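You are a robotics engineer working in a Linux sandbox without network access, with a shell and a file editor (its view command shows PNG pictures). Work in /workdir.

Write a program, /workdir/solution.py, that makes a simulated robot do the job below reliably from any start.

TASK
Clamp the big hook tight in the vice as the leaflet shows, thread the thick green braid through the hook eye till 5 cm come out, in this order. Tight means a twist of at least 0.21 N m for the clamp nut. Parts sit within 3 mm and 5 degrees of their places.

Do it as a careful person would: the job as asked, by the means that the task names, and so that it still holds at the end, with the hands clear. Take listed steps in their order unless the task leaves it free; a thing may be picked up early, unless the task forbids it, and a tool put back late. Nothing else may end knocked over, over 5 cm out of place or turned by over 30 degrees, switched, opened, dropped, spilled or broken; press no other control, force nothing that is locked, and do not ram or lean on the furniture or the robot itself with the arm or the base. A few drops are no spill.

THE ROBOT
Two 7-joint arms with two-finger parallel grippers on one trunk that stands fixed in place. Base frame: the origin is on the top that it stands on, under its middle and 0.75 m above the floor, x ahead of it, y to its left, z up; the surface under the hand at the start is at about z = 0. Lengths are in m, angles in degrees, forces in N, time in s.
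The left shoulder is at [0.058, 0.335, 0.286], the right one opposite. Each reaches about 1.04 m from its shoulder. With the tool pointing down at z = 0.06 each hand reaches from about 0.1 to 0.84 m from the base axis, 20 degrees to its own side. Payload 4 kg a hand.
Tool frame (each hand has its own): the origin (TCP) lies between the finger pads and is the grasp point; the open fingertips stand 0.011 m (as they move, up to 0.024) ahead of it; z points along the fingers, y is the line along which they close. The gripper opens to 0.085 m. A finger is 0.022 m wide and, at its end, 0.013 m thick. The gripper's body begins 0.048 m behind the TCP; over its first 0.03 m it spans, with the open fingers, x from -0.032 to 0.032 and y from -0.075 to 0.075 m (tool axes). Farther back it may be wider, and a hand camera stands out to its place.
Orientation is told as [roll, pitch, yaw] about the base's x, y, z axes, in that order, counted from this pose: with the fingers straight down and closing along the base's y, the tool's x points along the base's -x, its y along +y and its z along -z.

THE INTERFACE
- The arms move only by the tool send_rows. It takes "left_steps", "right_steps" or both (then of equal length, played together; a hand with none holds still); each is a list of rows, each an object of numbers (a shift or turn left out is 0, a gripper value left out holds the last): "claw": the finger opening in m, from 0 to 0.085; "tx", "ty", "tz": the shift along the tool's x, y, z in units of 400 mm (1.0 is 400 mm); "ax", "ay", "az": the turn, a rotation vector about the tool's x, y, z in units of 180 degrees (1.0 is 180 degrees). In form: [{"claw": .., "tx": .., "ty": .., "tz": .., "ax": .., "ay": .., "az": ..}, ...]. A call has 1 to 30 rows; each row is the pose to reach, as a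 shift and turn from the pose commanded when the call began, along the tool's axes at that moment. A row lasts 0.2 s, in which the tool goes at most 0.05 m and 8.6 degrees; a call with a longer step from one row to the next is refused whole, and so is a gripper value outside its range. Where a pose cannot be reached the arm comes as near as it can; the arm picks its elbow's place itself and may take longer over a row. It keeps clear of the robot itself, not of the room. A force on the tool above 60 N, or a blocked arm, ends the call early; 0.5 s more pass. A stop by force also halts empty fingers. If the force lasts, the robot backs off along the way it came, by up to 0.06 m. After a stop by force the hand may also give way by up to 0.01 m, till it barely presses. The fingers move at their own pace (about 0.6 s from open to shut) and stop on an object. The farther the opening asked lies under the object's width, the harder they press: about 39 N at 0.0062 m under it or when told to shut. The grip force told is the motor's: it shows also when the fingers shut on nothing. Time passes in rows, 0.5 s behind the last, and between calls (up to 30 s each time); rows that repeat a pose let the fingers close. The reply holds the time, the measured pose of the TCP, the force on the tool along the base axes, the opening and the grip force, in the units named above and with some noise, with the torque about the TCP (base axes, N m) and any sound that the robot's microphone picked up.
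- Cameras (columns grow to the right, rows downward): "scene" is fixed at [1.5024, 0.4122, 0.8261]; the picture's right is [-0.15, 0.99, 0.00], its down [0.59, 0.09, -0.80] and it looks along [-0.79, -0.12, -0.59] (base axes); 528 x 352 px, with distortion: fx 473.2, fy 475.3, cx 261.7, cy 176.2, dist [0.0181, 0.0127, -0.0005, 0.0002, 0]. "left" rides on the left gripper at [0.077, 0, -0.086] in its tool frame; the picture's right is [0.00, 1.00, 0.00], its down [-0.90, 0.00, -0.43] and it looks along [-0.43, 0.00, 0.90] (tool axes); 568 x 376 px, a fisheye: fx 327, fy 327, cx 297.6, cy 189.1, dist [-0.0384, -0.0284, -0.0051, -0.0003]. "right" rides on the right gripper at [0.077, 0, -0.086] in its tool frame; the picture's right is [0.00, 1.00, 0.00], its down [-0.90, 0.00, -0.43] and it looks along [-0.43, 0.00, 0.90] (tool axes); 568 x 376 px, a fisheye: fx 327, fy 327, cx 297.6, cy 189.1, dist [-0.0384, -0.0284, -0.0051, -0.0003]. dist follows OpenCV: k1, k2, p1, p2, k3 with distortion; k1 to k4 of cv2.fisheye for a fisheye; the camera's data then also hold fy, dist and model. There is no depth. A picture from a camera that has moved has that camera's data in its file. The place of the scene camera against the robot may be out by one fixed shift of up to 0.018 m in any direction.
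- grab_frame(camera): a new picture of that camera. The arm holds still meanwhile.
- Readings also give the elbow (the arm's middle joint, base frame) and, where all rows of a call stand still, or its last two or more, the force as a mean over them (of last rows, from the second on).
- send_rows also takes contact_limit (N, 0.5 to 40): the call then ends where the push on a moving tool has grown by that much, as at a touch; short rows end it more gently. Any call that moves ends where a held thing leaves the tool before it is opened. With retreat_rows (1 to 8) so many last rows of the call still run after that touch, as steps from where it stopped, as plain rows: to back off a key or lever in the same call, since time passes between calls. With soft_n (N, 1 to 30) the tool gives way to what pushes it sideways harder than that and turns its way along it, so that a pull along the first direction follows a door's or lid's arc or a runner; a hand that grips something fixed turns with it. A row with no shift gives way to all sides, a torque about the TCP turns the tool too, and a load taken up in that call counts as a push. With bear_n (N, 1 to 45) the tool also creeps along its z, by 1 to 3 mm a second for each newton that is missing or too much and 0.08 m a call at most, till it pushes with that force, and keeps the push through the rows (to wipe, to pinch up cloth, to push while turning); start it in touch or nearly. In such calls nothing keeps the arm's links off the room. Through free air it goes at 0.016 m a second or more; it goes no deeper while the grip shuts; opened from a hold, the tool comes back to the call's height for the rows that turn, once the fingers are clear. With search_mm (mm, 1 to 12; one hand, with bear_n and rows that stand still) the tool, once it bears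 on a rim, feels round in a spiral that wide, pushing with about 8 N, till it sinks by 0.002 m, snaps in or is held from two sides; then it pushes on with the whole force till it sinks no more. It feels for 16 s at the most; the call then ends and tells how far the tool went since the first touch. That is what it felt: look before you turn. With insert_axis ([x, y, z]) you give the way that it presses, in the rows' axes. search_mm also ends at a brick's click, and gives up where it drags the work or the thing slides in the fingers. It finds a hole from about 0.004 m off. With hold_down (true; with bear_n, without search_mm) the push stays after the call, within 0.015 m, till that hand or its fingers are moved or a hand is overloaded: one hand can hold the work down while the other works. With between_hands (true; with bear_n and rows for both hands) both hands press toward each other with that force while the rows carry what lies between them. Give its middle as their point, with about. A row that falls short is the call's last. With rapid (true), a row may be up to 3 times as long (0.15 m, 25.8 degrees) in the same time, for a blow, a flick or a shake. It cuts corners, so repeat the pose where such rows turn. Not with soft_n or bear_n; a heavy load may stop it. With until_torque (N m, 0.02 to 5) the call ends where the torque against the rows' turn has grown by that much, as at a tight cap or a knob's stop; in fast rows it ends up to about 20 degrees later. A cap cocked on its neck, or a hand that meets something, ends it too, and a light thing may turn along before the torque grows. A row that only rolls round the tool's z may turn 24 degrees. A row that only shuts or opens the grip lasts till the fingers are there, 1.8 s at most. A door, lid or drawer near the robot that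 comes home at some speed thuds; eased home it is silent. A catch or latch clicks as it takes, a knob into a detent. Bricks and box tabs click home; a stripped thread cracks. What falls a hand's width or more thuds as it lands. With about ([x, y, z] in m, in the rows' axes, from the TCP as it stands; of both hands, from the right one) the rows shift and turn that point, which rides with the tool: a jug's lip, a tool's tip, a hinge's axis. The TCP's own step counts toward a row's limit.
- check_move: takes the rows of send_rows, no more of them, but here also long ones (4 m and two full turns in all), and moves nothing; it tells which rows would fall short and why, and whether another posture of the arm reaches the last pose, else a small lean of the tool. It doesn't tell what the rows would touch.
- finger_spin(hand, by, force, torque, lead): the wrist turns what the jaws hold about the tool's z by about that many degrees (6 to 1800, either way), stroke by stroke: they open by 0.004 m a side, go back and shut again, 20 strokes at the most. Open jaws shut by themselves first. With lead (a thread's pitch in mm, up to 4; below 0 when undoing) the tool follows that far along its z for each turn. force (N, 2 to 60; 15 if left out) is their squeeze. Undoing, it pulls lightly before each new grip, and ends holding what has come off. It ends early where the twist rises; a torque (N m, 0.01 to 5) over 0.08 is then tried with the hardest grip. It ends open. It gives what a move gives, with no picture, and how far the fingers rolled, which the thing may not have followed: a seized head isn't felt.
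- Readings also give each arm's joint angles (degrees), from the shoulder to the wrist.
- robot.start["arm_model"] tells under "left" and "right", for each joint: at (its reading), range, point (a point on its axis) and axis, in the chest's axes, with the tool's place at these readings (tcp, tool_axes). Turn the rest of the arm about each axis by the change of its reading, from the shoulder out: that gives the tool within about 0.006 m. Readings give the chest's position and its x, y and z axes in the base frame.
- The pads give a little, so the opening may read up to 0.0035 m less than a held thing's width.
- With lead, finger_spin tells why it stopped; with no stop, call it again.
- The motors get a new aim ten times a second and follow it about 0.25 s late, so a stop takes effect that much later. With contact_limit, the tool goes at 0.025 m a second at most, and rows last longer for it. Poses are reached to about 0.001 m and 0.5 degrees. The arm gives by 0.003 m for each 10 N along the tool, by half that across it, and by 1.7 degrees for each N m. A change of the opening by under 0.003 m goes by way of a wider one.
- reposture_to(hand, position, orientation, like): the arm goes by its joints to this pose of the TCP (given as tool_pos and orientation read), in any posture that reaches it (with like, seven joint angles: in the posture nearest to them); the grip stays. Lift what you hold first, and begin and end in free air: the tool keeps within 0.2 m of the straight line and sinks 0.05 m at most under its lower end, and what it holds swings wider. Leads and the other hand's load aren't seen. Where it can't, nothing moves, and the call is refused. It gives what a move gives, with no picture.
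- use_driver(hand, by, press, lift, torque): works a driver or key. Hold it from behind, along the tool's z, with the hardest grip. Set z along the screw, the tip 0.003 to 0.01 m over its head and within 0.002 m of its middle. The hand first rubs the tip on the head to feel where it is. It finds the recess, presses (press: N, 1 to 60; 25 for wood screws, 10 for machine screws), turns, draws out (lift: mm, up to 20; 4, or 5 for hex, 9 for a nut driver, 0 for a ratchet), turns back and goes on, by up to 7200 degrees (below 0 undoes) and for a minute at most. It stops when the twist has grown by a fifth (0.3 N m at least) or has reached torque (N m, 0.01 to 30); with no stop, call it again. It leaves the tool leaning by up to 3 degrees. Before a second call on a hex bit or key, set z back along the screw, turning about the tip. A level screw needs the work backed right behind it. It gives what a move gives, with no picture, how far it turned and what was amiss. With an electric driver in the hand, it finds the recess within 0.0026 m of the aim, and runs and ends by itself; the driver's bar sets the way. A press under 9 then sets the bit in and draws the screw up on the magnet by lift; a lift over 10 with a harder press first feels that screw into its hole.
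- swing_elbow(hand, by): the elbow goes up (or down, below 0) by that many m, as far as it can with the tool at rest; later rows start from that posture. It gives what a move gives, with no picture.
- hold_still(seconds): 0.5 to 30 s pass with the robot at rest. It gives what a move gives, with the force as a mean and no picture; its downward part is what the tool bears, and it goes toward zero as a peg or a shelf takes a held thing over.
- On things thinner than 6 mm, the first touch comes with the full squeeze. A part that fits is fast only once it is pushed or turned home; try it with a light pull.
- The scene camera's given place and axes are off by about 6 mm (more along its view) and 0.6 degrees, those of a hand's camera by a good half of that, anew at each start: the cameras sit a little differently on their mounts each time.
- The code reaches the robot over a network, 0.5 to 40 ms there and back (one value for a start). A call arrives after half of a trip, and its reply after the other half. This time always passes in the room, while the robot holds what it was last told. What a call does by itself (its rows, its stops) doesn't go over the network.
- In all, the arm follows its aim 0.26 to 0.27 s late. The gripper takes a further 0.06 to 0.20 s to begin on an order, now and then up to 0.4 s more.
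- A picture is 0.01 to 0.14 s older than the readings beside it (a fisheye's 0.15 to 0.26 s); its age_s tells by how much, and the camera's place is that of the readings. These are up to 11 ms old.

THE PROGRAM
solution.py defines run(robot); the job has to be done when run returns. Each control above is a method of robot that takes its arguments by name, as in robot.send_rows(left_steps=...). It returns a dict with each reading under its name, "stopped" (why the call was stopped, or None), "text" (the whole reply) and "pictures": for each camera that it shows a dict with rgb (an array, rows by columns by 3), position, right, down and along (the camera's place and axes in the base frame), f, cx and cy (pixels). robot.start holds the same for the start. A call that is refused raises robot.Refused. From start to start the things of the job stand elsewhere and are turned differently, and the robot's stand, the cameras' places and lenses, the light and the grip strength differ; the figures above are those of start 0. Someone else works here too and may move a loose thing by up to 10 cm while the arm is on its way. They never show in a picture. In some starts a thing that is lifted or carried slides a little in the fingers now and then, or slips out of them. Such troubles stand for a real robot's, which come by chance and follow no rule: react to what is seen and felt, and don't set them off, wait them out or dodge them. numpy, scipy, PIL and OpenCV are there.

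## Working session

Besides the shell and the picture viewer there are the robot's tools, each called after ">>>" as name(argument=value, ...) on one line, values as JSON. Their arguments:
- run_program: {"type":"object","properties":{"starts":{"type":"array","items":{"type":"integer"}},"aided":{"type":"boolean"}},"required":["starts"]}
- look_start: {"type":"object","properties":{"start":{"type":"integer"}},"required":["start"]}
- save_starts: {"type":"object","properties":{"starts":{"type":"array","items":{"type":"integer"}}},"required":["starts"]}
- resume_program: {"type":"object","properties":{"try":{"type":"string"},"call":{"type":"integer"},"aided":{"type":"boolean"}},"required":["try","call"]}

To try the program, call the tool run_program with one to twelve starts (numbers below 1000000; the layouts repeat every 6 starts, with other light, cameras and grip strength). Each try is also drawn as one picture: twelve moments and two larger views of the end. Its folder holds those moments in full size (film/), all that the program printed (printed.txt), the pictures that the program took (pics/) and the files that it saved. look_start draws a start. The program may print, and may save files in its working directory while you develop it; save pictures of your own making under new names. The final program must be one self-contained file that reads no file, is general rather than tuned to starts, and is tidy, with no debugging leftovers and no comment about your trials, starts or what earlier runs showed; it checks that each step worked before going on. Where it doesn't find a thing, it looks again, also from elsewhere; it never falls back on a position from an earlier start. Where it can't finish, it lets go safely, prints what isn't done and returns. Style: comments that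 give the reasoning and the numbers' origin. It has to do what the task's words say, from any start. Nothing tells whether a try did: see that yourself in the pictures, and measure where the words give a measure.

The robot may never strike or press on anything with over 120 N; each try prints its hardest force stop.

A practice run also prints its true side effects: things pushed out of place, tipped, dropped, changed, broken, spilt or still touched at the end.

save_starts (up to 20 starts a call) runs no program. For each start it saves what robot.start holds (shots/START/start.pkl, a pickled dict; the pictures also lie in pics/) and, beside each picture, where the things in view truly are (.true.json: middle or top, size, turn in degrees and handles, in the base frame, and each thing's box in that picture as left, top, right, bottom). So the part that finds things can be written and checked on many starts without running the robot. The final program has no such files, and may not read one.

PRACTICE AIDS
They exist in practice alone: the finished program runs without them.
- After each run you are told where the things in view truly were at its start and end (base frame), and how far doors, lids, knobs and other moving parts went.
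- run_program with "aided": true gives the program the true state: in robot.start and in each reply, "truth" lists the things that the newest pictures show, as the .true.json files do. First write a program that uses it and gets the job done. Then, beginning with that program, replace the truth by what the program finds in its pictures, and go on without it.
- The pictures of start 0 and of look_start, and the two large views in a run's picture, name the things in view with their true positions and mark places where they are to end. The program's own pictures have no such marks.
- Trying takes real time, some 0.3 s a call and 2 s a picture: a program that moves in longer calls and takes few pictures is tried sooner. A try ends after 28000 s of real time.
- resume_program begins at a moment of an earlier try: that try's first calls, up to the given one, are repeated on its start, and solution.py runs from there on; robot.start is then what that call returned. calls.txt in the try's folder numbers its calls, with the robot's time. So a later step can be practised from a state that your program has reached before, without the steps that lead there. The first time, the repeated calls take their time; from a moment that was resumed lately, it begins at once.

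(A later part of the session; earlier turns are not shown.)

```bash
cd /workdir; ls; wc -l parts/*.py; cat parts/a_head.py parts/b_vision.py
```

```text
dev
final.py
mk.sh
parts
parts_014
parts_019
pics
runs
shots
solution.py
start0
v
   89 parts/a_head.py
  294 parts/b_vision.py
  148 parts/c_find.py
   99 parts/d_braid.py
  175 parts/e_hand.py
  591 parts/f_job.py
 1396 total
"""Clamp the big hook in the tying vice, then thread the green braid through its eye.

The left hand lays the hook round the vice's boss, puts disc and nut on the stud, spins the
nut tight and pushes the braid's tip through the eye; the right hand pulls the braid on.
Every place comes from the hand cameras.  Lengths are in m, angles in degrees.
"""
import cv2
import numpy as np
from scipy.optimize import least_squares
from scipy.signal import savgol_filter
from scipy.sparse.csgraph import dijkstra
from scipy.spatial import KDTree
from scipy.spatial.transform import Rotation

X, Y, Z = np.eye(3)
MM = 0.001


class Trouble(Exception):
    """A step that cannot be finished."""


class Slipped(Trouble):
    """The held thing has left the fingers."""


# ---------------------------------------------------------------- geometry

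def unit(vector):
    return vector / np.maximum(np.linalg.norm(vector, axis=-1, keepdims=True), 1e-12)


def turn(axis, degrees):
    return Rotation.from_rotvec(unit(np.asarray(axis, float)) * np.radians(degrees)).as_matrix()


def bearing(vector):
    return float(np.degrees(np.arctan2(vector[1], vector[0])))


def angle_between(a, b):
    return float(np.degrees(np.arccos(np.clip(unit(a) @ unit(b), -1, 1))))


class Pose:
    """A frame: its origin and its axes (the columns of rot)."""

    def __init__(self, pos, rot=None):
        self.pos = np.array(pos, float)
        self.rot = np.eye(3) if rot is None else np.array(rot, float)

    def __call__(self, points):
        """Points of this frame, told in the outer frame."""
        return np.asarray(points) @ self.rot.T + self.pos

    def __matmul__(self, other):
        return Pose(self(other.pos), self.rot @ other.rot)

    def inverse(self):
        return Pose(-self.rot.T @ self.pos, self.rot.T)

    def shifted(self, by):
        return Pose(self.pos + by, self.rot)

    def nudged(self, step):
        """Shifted by step[:3] and turned by the rotation vector step[3:6], in its own axes."""
        return self @ Pose(step[:3], Rotation.from_rotvec(step[3:6]).as_matrix())

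    @property
    def yaw(self):
        return bearing(self.rot[:, 0])


def holding(point, at, rot):
    """The pose with axes rot whose own point `point` lies at the place `at`."""
    return Pose(at - rot @ point, rot)


FINGERS_DOWN = np.diag([-1.0, 1.0, -1.0])       # the tool's axes at orientation [0, 0, 0]


def facing(heading, lean=0.0):
    """Tool axes, fingers down, with the camera on the side `heading` of the hand.

    A positive lean swings the fingertips toward the camera's side.
    """
    return turn(Z, heading - 180) @ turn(Y, lean) @ FINGERS_DOWN


# ---------------------------------------------------------------- pictures

# Colours are differences of logarithms, which a change of brightness leaves alone.
# Typical values: nut red 0.9 (wood 0.2), brass yellow 0.9 (wood 0.35), vice blue 0.6
# (table 0.1).  DARK and LIGHT go by red alone, in which the vice's blue is dark too.
# ANY stands for any change of colour.
RED, YELLOW, BLUE, DARK, LIGHT, ANY = range(6)


class View:
    """A fisheye picture and the way between its pixels and the base frame."""

    def __init__(self, picture, tool, mount):
        """mount is the camera's pose in the tool's frame."""
        self.rgb = np.asarray(picture["rgb"], np.uint8)
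        self.tool, self.camera = tool, tool @ mount
        self.focal = np.array([picture["f"], picture["fy"]])
        self.centre = np.array([picture["cx"], picture["cy"]])
        self.lens = np.r_[np.asarray(picture["dist"])[3::-1], 1.0]
        self.smooth = cv2.GaussianBlur(self.rgb.astype(np.float32), (0, 0), 0.6)
        self.light = 2 * cv2.GaussianBlur(self.smooth.mean(axis=2), (0, 0), 8) + 30
        # 8 grey levels are added so that the grain of dark pixels does not pass for colour.
        r, g, b = np.moveaxis(np.log(self.smooth + 8), -1, 0)
        self.colours = np.dstack([r - g, g - b, b - r, -r, r])

    def project(self, points):
        """Pixels of base-frame points; far outside the picture for those beyond the lens."""
        local = (np.asarray(points) - self.camera.pos) @ self.camera.rot
        off_axis = np.arctan2(np.linalg.norm(local[..., :2], axis=-1), local[..., 2])
        radius = np.where(off_axis < 1.2, off_axis * np.polyval(self.lens, off_axis ** 2), 9.0)
        return unit(local[..., :2]) * radius[..., None] * self.focal + self.centre

    def own_rays(self, pixels):
        flat = (np.asarray(pixels, float) - self.centre) / self.focal
        radius = np.linalg.norm(flat, axis=-1, keepdims=True)
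        off_axis = radius
        for _ in range(12):
            off_axis = radius / np.polyval(self.lens, np.minimum(off_axis, 1.2) ** 2)
        return np.concatenate([unit(flat) * np.sin(off_axis), np.cos(off_axis)], axis=-1)

    def rays(self, pixels):
        return self.own_rays(pixels) @ self.camera.rot.T

    def at_height(self, pixels, z):
        rays = self.rays(pixels)
        return self.camera.pos + rays * (z - self.camera.pos[2]) / rays[..., 2:]

    def sees(self, pixels):
        return np.all((pixels > 2) & (pixels < np.array(self.rgb.shape[1::-1]) - 3), axis=-1)

    @staticmethod
    def sample(image, pixels):
        """Values of an image (of up to four layers) at a grid of pixels."""
        grid = np.atleast_3d(pixels).astype(np.float32) if pixels.ndim == 3 else pixels[None].astype(np.float32)
        values = cv2.remap(image, grid, None, cv2.INTER_LINEAR, borderMode=cv2.BORDER_REPLICATE)
        return values if pixels.ndim == 3 else values[0]

    def colour_at(self, colour, points):
        return self.sample(self.colours[..., colour], self.project(points))


class Plan:
    """A picture redrawn as a map of the plane at height z, one pixel to the mm."""

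    def __init__(self, view, z, half=0.25):
        middle = view.at_height(view.centre, z)
        self.corner = middle - half * (X + Y)
        steps = np.arange(int(2 * half / MM))
        self.view = view
        self.pixels = view.project(self.place(np.dstack(np.meshgrid(steps, steps))))
        self.seen = view.sees(self.pixels)

    def place(self, cells):
        cells = np.asarray(cells, float)
        return self.corner + MM * (cells[..., :1] * X + cells[..., 1:] * Y)

    def layer(self, image):
        return self.view.sample(image, self.pixels)

    def blobs(self, colour, level, least, most):
        """Bounding rectangles (middle, sides, angle) of the patches of a colour, by area in mm^2."""
        mask = (self.layer(self.view.colours[..., colour]) > level) & self.seen
        mask = cv2.morphologyEx(mask.astype(np.uint8), cv2.MORPH_OPEN, np.ones((3, 3), np.uint8))
        outlines, _ = cv2.findContours(mask, cv2.RETR_EXTERNAL, cv2.CHAIN_APPROX_SIMPLE)
        boxes = [cv2.minAreaRect(o) for o in outlines if least < cv2.contourArea(o) < most]
        return [(self.place(middle), np.array(sides) * MM, angle) for middle, sides, angle in boxes]


# ---------------------------------------------------------------- camera mounts

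def told_camera(picture):
    axes = np.array([picture["right"], picture["down"], picture["along"]]).T
    return Pose(picture["position"], Rotation.from_matrix(axes).as_matrix())


def find_mount(views, told):
    """How a camera really sits on its hand, starting from the told mount.

    The two rays to a feature seen in two pictures must meet.  Returns the mount under which
    they meet best, and how many features then agree within a pixel.
    """
    sift = cv2.SIFT_create(contrastThreshold=0.02, enable_precise_upscale=True)
    found = [sift.detectAndCompute(cv2.cvtColor(v.rgb, cv2.COLOR_RGB2GRAY), None) for v in views]
    rays = [v.own_rays([k.pt for k in keys]) if keys else None for v, (keys, _) in zip(views, found)]
    pairs = []
    for i, (keys, looks) in enumerate(found):
        for j in range(i):
            if len(keys) < 2 or len(found[j][0]) < 2:
                continue
            for best, second in cv2.BFMatcher().knnMatch(looks, found[j][1], k=2):
                # Large features shift with the point of view, so only small ones count.
                if best.distance < 0.75 * second.distance and keys[best.queryIdx].size < 8:
                    pairs.append((i, j, rays[i][best.queryIdx], rays[j][best.trainIdx]))
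    if len(pairs) < 50:
        return told, 0
    first, second, own_a, own_b = (np.array(column) for column in zip(*pairs))

    def misses(error):
        """For each pair the gap between the rays in pixels, and whether it is worth using."""
        cameras = [v.tool @ told.nudged(error) for v in views]
        places, axes = np.array([c.pos for c in cameras]), np.array([c.rot for c in cameras])
        a, b = np.einsum("nij,nj->ni", axes[first], own_a), np.einsum("nij,nj->ni", axes[second], own_b)
        base, across = places[second] - places[first], np.cross(a, b)
        sine = np.maximum(np.linalg.norm(across, axis=1), 1e-6)
        ranges = np.array([np.sum(np.cross(base, ray) * across, 1) for ray in (b, a)]) / sine ** 2
        gap = np.sum(base * across, 1) / sine / np.maximum(np.hypot(*ranges), 1e-6) * views[0].focal[0]
        # Nearer than 0.14 m are only the robot's own fingers; beyond 0.8 m is the room.
        return gap, (ranges.min(0) > 0.14) & (ranges.max(0) < 0.8) & (sine > 0.1)

    usual = np.r_[[4 * MM] * 3, [np.radians(0.35)] * 3]      # the mounts' stated error
    error = np.zeros(6)
    for gate, grain in ((14, 2.0), (3, 0.5), (1, 0.3)):
        gap, usable = misses(error)
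        use = usable & (np.abs(gap) < gate)
        error = least_squares(lambda e: np.r_[misses(e)[0][use], 0.3 * e / usual], error,
                              loss="cauchy", f_scale=grain, x_scale=usual).x
    return told.nudged(error), int(use.sum())


# ---------------------------------------------------------------- shapes

# Each shape is a function of the camera's place in the part's own frame.  It returns points
# of the part's outline, the outward direction there, and the colour that falls off outward.
# All sizes were measured on the parts.

def circle(radius, z, count=48):
    angles = np.linspace(0, 2 * np.pi, count, endpoint=False)
    outward = np.c_[np.cos(angles), np.sin(angles), np.zeros(count)]
    return outward * radius + z * Z, outward


def joined(*pieces):
    return (np.vstack([p[0] for p in pieces]), np.vstack([p[1] for p in pieces]),
            np.concatenate([np.full(len(p[0]), p[2]) for p in pieces]))


def wire_outline(line, radius, eye, colour=ANY):
    tangent = unit(np.gradient(line, axis=0))
    side = unit(np.cross(tangent, line - eye))
    return np.vstack([line + radius * side, line - radius * side]), np.vstack([side, -side]), colour


# The vice's frame: origin on the table under the stud, x along the hook's shank toward its eye.
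BASE_MIDDLE, BASE_HALF, BASE_TOP = 35.3 * MM, np.array([75 * MM, 47.5 * MM]), 12 * MM
PLATE_TOP, BOSS_TOP, STUD_TOP, BOSS_RADIUS = 76 * MM, 79 * MM, 106 * MM, 16 * MM


def base_shape(eye):
    pieces = []
    for outward, along in ((X, Y), (-X, Y), (Y, X), (-Y, X)):
        reach, length = BASE_HALF @ np.abs(outward[:2]), BASE_HALF @ along[:2] - 5 * MM
        edge = BASE_MIDDLE * X + reach * outward + np.linspace(-length, length, int(length / 0.002))[:, None] * along
        wall_seen = (eye - edge[0]) @ outward > 0
        pieces.append((edge + (0 if wall_seen else BASE_TOP) * Z, np.tile(outward, (len(edge), 1)), BLUE))
    return joined(*pieces)


# The hook's frame: origin in the middle of the bend, x along the shank, z up when it lies as
# the leaflet shows.  The eye stands upright, so its axis is y.
BEND, WIRE = 19.2 * MM, 1.8 * MM
EYE = np.array([77.5 * MM, -BEND, 0])
EYE_RING, EYE_WIRE = 6.65 * MM, 1.65 * MM


def hook_line(shank_end):
    """The wire's middle line from the barb round the bend to a place on the shank."""
    arc = np.radians(np.arange(90, 270, 6))
    point, shank = np.arange(0.016, 0.001, -0.002), np.arange(0, shank_end, 0.002)
    return np.vstack([point[:, None] * X + BEND * Y, BEND * np.c_[np.cos(arc), np.sin(arc), 0 * arc],
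                      shank[:, None] * X - BEND * Y])


def ring_line():
    arc = np.radians(np.arange(-150, 151, 12))
    return EYE + EYE_RING * np.c_[np.cos(arc), 0 * arc, np.sin(arc)]


def hook_shape(colour, shank_end=0.068):
    """The hook against a ground from which it differs by this colour.

    A shorter shank leaves out the eye as well, for a hook of which the fingers hide that end.
    """
    lines = [(hook_line(shank_end), WIRE)] + [(ring_line(), EYE_WIRE)] * (shank_end >= 0.068)
    return lambda eye: joined(*(wire_outline(line, radius, eye, colour) for line, radius in lines))


def eye_shape(eye):
    """The part of the hook that stands out of the vice."""
    shank = np.arange(0.044, 0.068, 0.002)[:, None] * X - BEND * Y
    return joined(wire_outline(shank, WIRE, eye, LIGHT), wire_outline(ring_line(), EYE_WIRE, eye, LIGHT))


def about(point, shape):
    """The same shape with its origin moved to this point, so that a fit turns it there."""
    def moved(eye):
        points, outward, colours = shape(eye + point)
        return points - point, outward, colours
    return moved


# ---------------------------------------------------------------- fitting a shape

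def edge_profiles(view, shape, pose, offsets):
    """How strong an edge is at each offset (pixels) across each point of the outline.

    Also returns how far each point moves outward, in pixels, for each of the pose's six
    freedoms and for a shift of the camera along its view.
    """
    points, outward, colours = shape(pose.inverse()(view.camera.pos))
    pixels = view.project(pose(points))
    normal = unit(view.project(pose(points + 0.1 * MM * outward)) - pixels)
    small = 1e-5
    moved = [pose.nudged(small * step)(points) for step in np.eye(6)]
    moved.append(pose(points) - small * view.camera.rot[:, 2])
    slopes = np.array([np.sum((view.project(m) - pixels) * normal, axis=1) / small for m in moved]).T

    def drop(image, span):
        inner, outer = (pixels[:, None] + (offsets[None, :, None] + d) * normal[:, None] for d in (-span, span))
        return view.sample(image, inner) - view.sample(image, outer)

    # The plain values tell where an edge is; the colours, which smear it, only whose it is.
    strength = np.linalg.norm(drop(view.smooth, 1), axis=-1) / view.sample(view.light, pixels)[:, None]
    for colour in set(colours) - {ANY}:
        rows = colours == colour
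        strength[rows] *= np.clip(drop(view.colours[..., colour], 2.5)[rows] / 0.2, 0, 1)
    seen = view.sees(pixels)
    return strength[seen], slopes[seen], len(points)


def fit_shape(views, shape, guess, shift, tilt=(0, 0, 0), depth=0.0):
    """Move a shape onto the edges in the pictures.

    shift (mm), tilt (degrees) and depth (mm, of the cameras along their view) tell how far
    the guess may be off.  Returns the pose, the share of its outline that lies on edges, and
    the depth correction.  Many trial poses are scored first, so that clutter cannot capture
    the fit; least squares on the nearest edges then finishes it.
    """
    spread = np.r_[np.broadcast_to(shift, 3) * MM, np.radians(tilt), depth * MM]
    offsets = np.arange(-40, 40.01, 0.5)
    random = np.random.default_rng(0)
    told = [v.camera for v in views]
    total, share = np.zeros(7), 0.0
    for width in (1.0, 0.4, 0.15, 0, 0, 0):
        pose = guess.nudged(spread * total)
        for view, camera in zip(views, told):
            view.camera = camera.shifted(camera.rot[:, 2] * spread[6] * total[6])
        parts = [edge_profiles(v, shape, pose, offsets) for v in views]
        strength, slopes = np.vstack([p[0] for p in parts]), np.vstack([p[1] for p in parts]) * spread
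        if len(strength) < 10:
            break
        rows = np.arange(len(strength))
        if width:
            # An edge counts fully from a step of 0.25; wide searches see it blurred.
            votes = cv2.GaussianBlur(np.tanh(strength / 0.25), (0, 0), sigmaX=0.1 + 3 * width, sigmaY=0.01)
            steps = np.vstack([np.zeros(7), random.uniform(-width, width, (4000, 7)) * (spread > 0)])
            cells = np.clip(np.rint((steps @ slopes.T - offsets[0]) / 0.5), 0, len(offsets) - 1).astype(int)
            score = votes[rows, cells].mean(axis=1) - 0.01 * np.sum((total + steps) ** 2, axis=1)
            total = total + steps[np.argmax(score)]
        else:
            near = np.abs(offsets) <= 2
            local = strength[:, near]
            peak = local.argmax(axis=1)
            on_edge = (peak > 0) & (peak < local.shape[1] - 1) & (local.max(axis=1) > 0.07)
            left, top, right = (local[rows, np.clip(peak + d, 0, local.shape[1] - 1)] for d in (-1, 0, 1))
            miss = offsets[near][peak] + 0.25 * (right - left) / np.maximum(2 * top - left - right, 1e-6)
            weight = on_edge * np.tanh(top / 0.25) / (1 + (miss / 0.8) ** 2)
            total = total + np.linalg.solve((slopes.T * weight) @ slopes + np.eye(7),
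                                            (slopes.T * weight) @ miss - total)
            share = float(np.sum(on_edge & (np.abs(miss) < 1.2))) / sum(p[2] for p in parts)
    for view, camera in zip(views, told):
        view.camera = camera
    return guess.nudged(spread * total), share, spread[6] * total[6]
```

```bash
cd /workdir; cat parts/c_find.py
```

```text
# ---------------------------------------------------------------- vice and parts

BOARD_TOP, REST_TOP = 9 * MM, 21 * MM       # the parts board, and the rests that stand on it
TIP = 24 * MM                               # how far the shut fingertips stand ahead of the TCP


def find_vice(view):
    """The vice's frame from a picture taken high above it, or None."""
    best, best_share = None, 0.4
    for middle, _, angle in Plan(view, BASE_TOP, 0.3).blobs(BLUE, 0.4, 4000, 22000):
        for yaw in angle + np.arange(0, 360, 90):
            guess = holding(BASE_MIDDLE * X + BASE_TOP * Z, middle, turn(Z, yaw))
            pose, share, _ = fit_shape([view], base_shape, guess, (20, 20, 0), (0, 0, 10))
            # The base looks alike both ways round; the grey head stands on one end only.
            head = pose(circle(22 * MM, PLATE_TOP)[0])
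            free = pose(circle(10 * MM, BASE_TOP)[0] + 0.09 * X)
            blue = [np.median(view.colour_at(BLUE, spot)) for spot in (head, free)]
            if share > best_share and blue[0] < 0.3 < blue[1]:
                best, best_share = pose, share
    return best


def on_wood(view, place, radius):
    """Whether the ground round a place has the board's colour: blue -0.55, where the table has 0.1."""
    return np.median(view.colour_at(BLUE, place + circle(radius, 0)[0])) < -0.2


class Round:
    """Disc or nut.  Its frame has the origin in the middle of its foot and z up its bore."""

    def __init__(self, name, radius, height, waist, bore, colour, reach, seat):
        """waist: where the wall's full radius begins.  reach: how far the fingertips stand
        ahead of the TCP at this width.  seat: the foot's height when it is set on the stud."""
        self.name, self.radius, self.height, self.waist = name, radius, height, waist
        self.bore, self.colour, self.reach = bore, colour, reach
        self.width, self.opening = 2 * radius, 2 * radius + 0.022
        # Turned so, the fingers come down between the vice's fork and its heel stop.
        self.seat = Pose(seat * Z, turn(Z, -45))
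        self.entry = STUD_TOP - seat
        self.body = np.vstack([circle(radius, z)[0] for z in (0, height)])

    def shape(self, eye):
        rim, outward = circle(self.radius, self.height - 0.3 * MM)
        wall_seen = np.sum((eye - rim) * outward, axis=1) > 0
        rim[wall_seen, 2] = self.waist
        return joined((rim, outward, self.colour), (*circle(self.bore, self.height, 16), DARK))

    def guesses(self, view):
        face = np.pi * (self.radius / MM) ** 2
        for middle, sides, _ in Plan(view, BOARD_TOP + self.height).blobs(self.colour, 0.62, 0.6 * face, 2.2 * face):
            if 0.8 < sides.min() / self.width < 1.25:
                yield fit_shape([view], self.shape, Pose(middle - self.height * Z), (10, 10, 0))[0]

    def fit_lying(self, views, guess):
        return fit_shape(views, self.shape, guess, (6, 6, 10))[:2]

    def fit_held(self, view, guess):
        # The pads centre it; it can slide along them and tip about the line between them.
        return fit_shape([view], self.shape, guess, (8, 1.5, 8), (0, 12, 0))[:2]

    def fit_seated(self, views, guess):
        return fit_shape(views, self.shape, guess, (2, 2, 14))[:2]

    def grasp(self, pose, shoulder):
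        """Where the fingertips go, and the headings that serve, best first.

        They stop just short of the ground.  With the camera outward, the hand can lean for reach.
        """
        turns = np.array(sorted(range(-150, 181, 30), key=abs))
        return pose.pos + max(self.waist / 2, 1.5 * MM) * Z, bearing(pose.pos - shoulder) + turns

    def in_fingers(self, pose):
        """Its pose in the tool's frame once the pads have centred it and set it square to them."""
        up = unit(pose.rot[:, 2] * [1, 0, 1])
        return Pose(pose.pos * [1, 0, 1], np.c_[np.cross(-Y, up), -Y, up])


def steel_map(plan):
    """Where a thin thing is greyer than the wood or paint round it, or lighter than the table."""
    flat = plan.layer(plan.view.rgb)
    here, around = np.log(flat + 8.0), np.log(cv2.medianBlur(flat, 15) + 8.0)
    tint_here, tint_around = np.abs(here[..., 0] - here[..., 2]), np.abs(around[..., 0] - around[..., 2])
    greyer = (tint_around - tint_here) / 0.25
    lighter = (here - around).min(axis=2) / 0.6 * (tint_around < 0.25) * (tint_here < 0.25)
    braid = cv2.dilate(plan.layer(braid_strength(plan.view)), np.ones((5, 5), np.uint8))
    return (np.clip(np.maximum(greyer, lighter), 0, 1) * plan.seen * (braid == 0)).astype(np.float32)


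class Hook:
    """The hook, lying the same way up as in the vice."""

    name, width, opening, reach = "big hook", 4 * MM, 0.025, TIP
    seat = Pose((PLATE_TOP + 2 * MM) * Z)
    entry = 12 * MM                         # the fork's prongs are the first thing it can meet
    grip = 62 * MM * X - BEND * Y           # the stretch of shank that stands free of rests and vice
    body = np.vstack([hook_line(0.07), ring_line()])

    def guesses(self, view):
        """Turn and slide a drawing of the hook over the steel map."""
        line = np.vstack([hook_line(EYE[0] + EYE_RING), np.arange(0.018, 0.028, 0.002)[:, None] * X + BEND * Y])
        middle = (line.max(axis=0) + line.min(axis=0)) / 2
        for z in (REST_TOP + 2 * MM, BOARD_TOP + 3 * MM, 3 * MM):
            plan = Plan(view, z, 0.22)
            steel = steel_map(plan)
            matches = []
            for yaw in range(0, 360, 4):
                drawing = np.zeros((135, 135), np.float32)
                for cell in np.rint((line - middle) @ turn(Z, yaw).T / MM + 67).astype(int):
                    drawing[cell[1], cell[0]] += 1 / len(line)
                drawing = cv2.GaussianBlur(drawing, (0, 0), 1.2) - cv2.GaussianBlur(drawing, (0, 0), 5)
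                _, score, _, cell = cv2.minMaxLoc(cv2.filter2D(steel, -1, drawing))
                matches.append((score, yaw, cell))
            score, yaw, cell = max(matches)
            if score > 0.28:                # the hook scores about 0.45, clutter up to 0.23
                yield holding(middle, plan.place(cell), turn(Z, yaw))

    def fit_lying(self, views, guess):
        # Steel is bluer than wood, which tells its edges from those of rests and shadows.
        shape = hook_shape(BLUE if on_wood(views[0], guess.pos, 0.03) else LIGHT)
        pose, share, _ = fit_shape(views, shape, guess, (6, 6, 8), (0, 5, 5))
        if abs(pose.pos[2] - REST_TOP - 2 * MM) < 4 * MM and angle_between(pose.rot[:, 2], Z) < 4:
            level = Pose([*pose.pos[:2], REST_TOP + 2 * MM], turn(Z, pose.yaw))
            pose, share, _ = fit_shape(views, shape, level, (3, 3, 0), (0, 0, 2))
        return pose, share

    def fit_held(self, view, guess):
        shape = about(self.grip, hook_shape(LIGHT, shank_end=0.046))
        pose, share, _ = fit_shape([view], shape, guess @ Pose(self.grip), (8, 0.5, 4), (1, 12, 1))
        return pose @ Pose(-self.grip), share

    def fit_seated(self, views, guess):
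        return fit_shape(views, hook_shape(LIGHT), guess, (5, 5, 6), (3, 5, 5))[:2]

    def grasp(self, pose, shoulder):
        """The fingertips go 8 mm under the shank, and the camera over the bend."""
        return pose(self.grip) - 8 * MM * Z, [pose.yaw + 180]

    def in_fingers(self, pose):
        """Its pose in the tool's frame once the pads have centred the shank and turned it along them."""
        return holding(self.grip, pose(self.grip) * [1, 0, 1], turn(Z, 180 - pose.yaw) @ pose.rot)


HOOK = Hook()
DISC = Round("clamp disc", 23.6 * MM, 12 * MM, 0.0, 5.2 * MM, YELLOW, reach=21.5 * MM, seat=PLATE_TOP + 4 * MM)
# The nut slides 6 mm onto the stud's plain tip before the thread begins.
NUT = Round("clamp nut", 15.9 * MM, 19 * MM, 6.4 * MM, 4.3 * MM, RED, reach=23.5 * MM, seat=STUD_TOP - 6 * MM)
```

```bash
cd /workdir; cat parts/e_hand.py
```

```text
# ---------------------------------------------------------------- the hands

WIDE = 0.085
CLEAR = 0.17        # at this TCP height fingers and load pass 30 mm over the nut on the vice


def straight(start, goal, step, extra_turns):
    """Poses a row apart from start to goal, with so many more full turns about the tool's z."""
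    change = start.rot.T @ goal.rot
    swing_axis, swing = np.cross(Z, change[:, 2]), angle_between(Z, change[:, 2])
    roll = bearing((turn(swing_axis, -swing) @ change)[:, 0]) + 360 * extra_turns
    count = int(max(np.linalg.norm(goal.pos - start.pos) / step, np.hypot(swing, roll) / 8)) + 1
    return [Pose(start.pos + part * (goal.pos - start.pos),
                 start.rot @ turn(swing_axis, part * swing) @ turn(Z, part * roll))
            for part in np.arange(1, count + 1) / count]


def hand_gap(tool, opening, points):
    """The least distance from these points to boxes round the gripper."""
    half = opening / 2 / MM
    boxes = np.array([[[-11, -13 - half, -18], [11, 13 + half, 24]],        # fingers
                      [[-16, -31 - half, -35], [16, 31 + half, -18]],       # their links
                      [[-32, -78, -320], [32, 78, -35]],                    # body
                      [[-57, -48, -174], [100, 48, -85]]]) * MM             # camera
    local = tool.inverse()(points)[:, None]
    return np.linalg.norm(local - np.clip(local, boxes[:, 0], boxes[:, 1]), axis=2).min()


class Hand:
    """One arm with its gripper and its camera."""

    def __init__(self, robot, side, readings):
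        """readings is shared by both hands and always holds the newest reply."""
        self.robot, self.side, self.readings = robot, side, readings
        self.model = robot.start["arm_model"][side]
        self.chest = Pose(readings["chest position"], np.transpose(readings["chest axes"]))
        self.shoulder = self.chest(self.model["point"][1])
        self.mount = self.pose.inverse() @ told_camera(robot.start["pictures"][side])

    def reading(self, name):
        return np.array(self.readings[f"{self.side}_{name}"])

    @property
    def pose(self):
        rot = Rotation.from_euler("xyz", self.reading("orientation"), degrees=True).as_matrix()
        return Pose(self.reading("tool_pos"), rot @ FINGERS_DOWN)

    def call(self, control, **arguments):
        """Use one of the robot's controls; returns why it stopped early, if it did."""
        try:
            self.readings.update(getattr(self.robot, control)(**arguments))
        except self.robot.Refused as refusal:
            raise Trouble(refusal) from refusal
        stopped = self.readings["stopped"]
        if stopped and "left the tool" in stopped:
            raise Slipped(stopped)
        return stopped

    def rows(self, rows, **options):
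        return self.call("send_rows", **{self.side + "_steps": rows}, **options)

    def grip(self, opening):
        self.rows([{"claw": float(opening)}])

    def nip(self):
        """Close lightly on the braid; tells whether it is between the fingers.

        Fully shut, they crush and kink it.  1.7 mm is the least opening that does not count as
        shut, and they land up to 1 mm off it; so they try until they feel the 2 mm braid or pass it.
        """
        for _ in range(30):
            self.grip(6.5 * MM)
            self.grip(1.7 * MM)
            self.call("hold_still", seconds=0.6)
            if self.reading("grasp_force") > 1.2:       # empty fingers read up to 0.4 N
                return True
            if self.reading("width") < 0.9 * MM:
                break
        return False

    def holds(self, part):
        # The pads give, so the opening may read up to 3.5 mm short.
        return -3.5 * MM < self.reading("width") - part.width < 2.5 * MM and self.reading("grasp_force") > 5

    def look(self):
        self.call("hold_still", seconds=0.6)        # the arm and the picture each lag by 0.26 s
        return View(self.robot.grab_frame(camera=self.side)["pictures"][self.side], self.pose, self.mount)

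    def look_twice(self, goal, aside, opening):
        """A picture from so far beside the goal, and one from the goal."""
        self.travel(goal @ Pose(aside * Y), opening=opening)
        first = self.look()
        self.move(goal)
        return first, self.look()

    def looking_at(self, point, rot, distance, upward=0.0):
        """The tool's pose that shows a point so many degrees above the picture's middle."""
        return holding(self.mount(turn(X, upward) @ Z * distance), point, rot)

    def reaches(self, tool):
        """The wrist lies 0.31 m behind the TCP and gets 0.735 m from the shoulder."""
        return np.linalg.norm(tool(-0.31 * Z) - self.shoulder) < 0.725

    def joints_after(self, joints, path):
        """Where the joints stand after a path, by the arm's model."""
        for goal in path:
            for _ in range(3):
                link, axes, points = self.chest, [], []
                for axis, point, angle in zip(self.model["axis"], self.model["point"], joints - self.model["at"]):
                    axes.append(link.rot @ axis)
                    points.append(link(point))
                    link = link @ holding(np.array(point), np.array(point), turn(axis, angle))
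                tool = link @ Pose(self.model["tcp"], np.transpose(self.model["tool_axes"]))
                miss = np.r_[goal.pos - tool.pos, Rotation.from_matrix(goal.rot @ tool.rot.T).as_rotvec()]
                slopes = np.hstack([np.cross(axes, tool.pos - np.array(points)), axes]).T
                joints = joints + np.degrees(slopes.T @ np.linalg.solve(slopes @ slopes.T + 1e-4 * np.eye(6), miss))
        return joints

    def plan(self, goals, step):
        """Straight legs through the goals, each rolling the way that the wrist has room for."""
        path, joints = [self.pose], self.reading("joint angles")
        for goal in goals:
            options = []
            for extra_turns in (0, -1, 1):
                leg = straight(path[-1], goal, step, extra_turns)
                after = self.joints_after(joints, leg)
                options.append((abs(after[6]), extra_turns, leg, after))
                if abs(after[6]) < 168:             # the last joint ends at 175
                    break
            _, _, leg, joints = min(options)
            path += leg
        return path

    def move(self, *goals, opening=None, step=0.035, touch=None):
        """Go through the goals.  With touch (N), stop at a contact and tell whether there was one."""
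        path = self.plan(goals, step)
        # Rows count from the call's first pose; 20 of them turn by less than half a turn.
        for first in range(0, len(path) - 1, 20):
            rows = []
            for pose in path[first + 1:first + 21]:
                change = path[first].inverse() @ pose
                numbers = np.r_[change.pos / 0.4, Rotation.from_matrix(change.rot).as_rotvec() / np.pi]
                rows.append(dict(zip(("tx", "ty", "tz", "ax", "ay", "az"), numbers.tolist())))
                if opening is not None:
                    rows[-1]["claw"] = float(opening)
            stopped = self.rows(rows, **({"contact_limit": touch} if touch else {}))
            if stopped and touch:
                return True
            if stopped:
                raise Trouble(stopped)
            # At the end of its reach the arm falls short without a stop; 25 mm are the least room planned.
            if np.linalg.norm(self.pose.pos - pose.pos) > 0.025:
                raise Trouble(f"the {self.side} hand falls short")
        return False

    def travel(self, goal, opening=None, step=0.035):
        """Up, over and down."""
        here = self.pose
        self.move(here.shifted(max(CLEAR - here.pos[2], 0) * Z), goal.shifted(max(CLEAR - goal.pos[2], 0) * Z),
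                  goal, opening=opening, step=step)

    def settle(self, goal):
        """Take out what is left of a move's error; the joints' play would overshoot a full step."""
        for _ in range(3):
            here = self.pose
            if np.linalg.norm(goal.pos - here.pos) < 0.4 * MM:
                return
            self.move(Pose(here.pos + 0.7 * (goal.pos - here.pos), goal.rot))
        if np.linalg.norm(goal.pos - self.pose.pos) > 2 * MM:
            raise Trouble(f"the {self.side} hand does not get to its place")

    def rise(self, by, opening=None):
        self.move(self.pose.shifted(by * Z), opening=opening, step=0.02)
```

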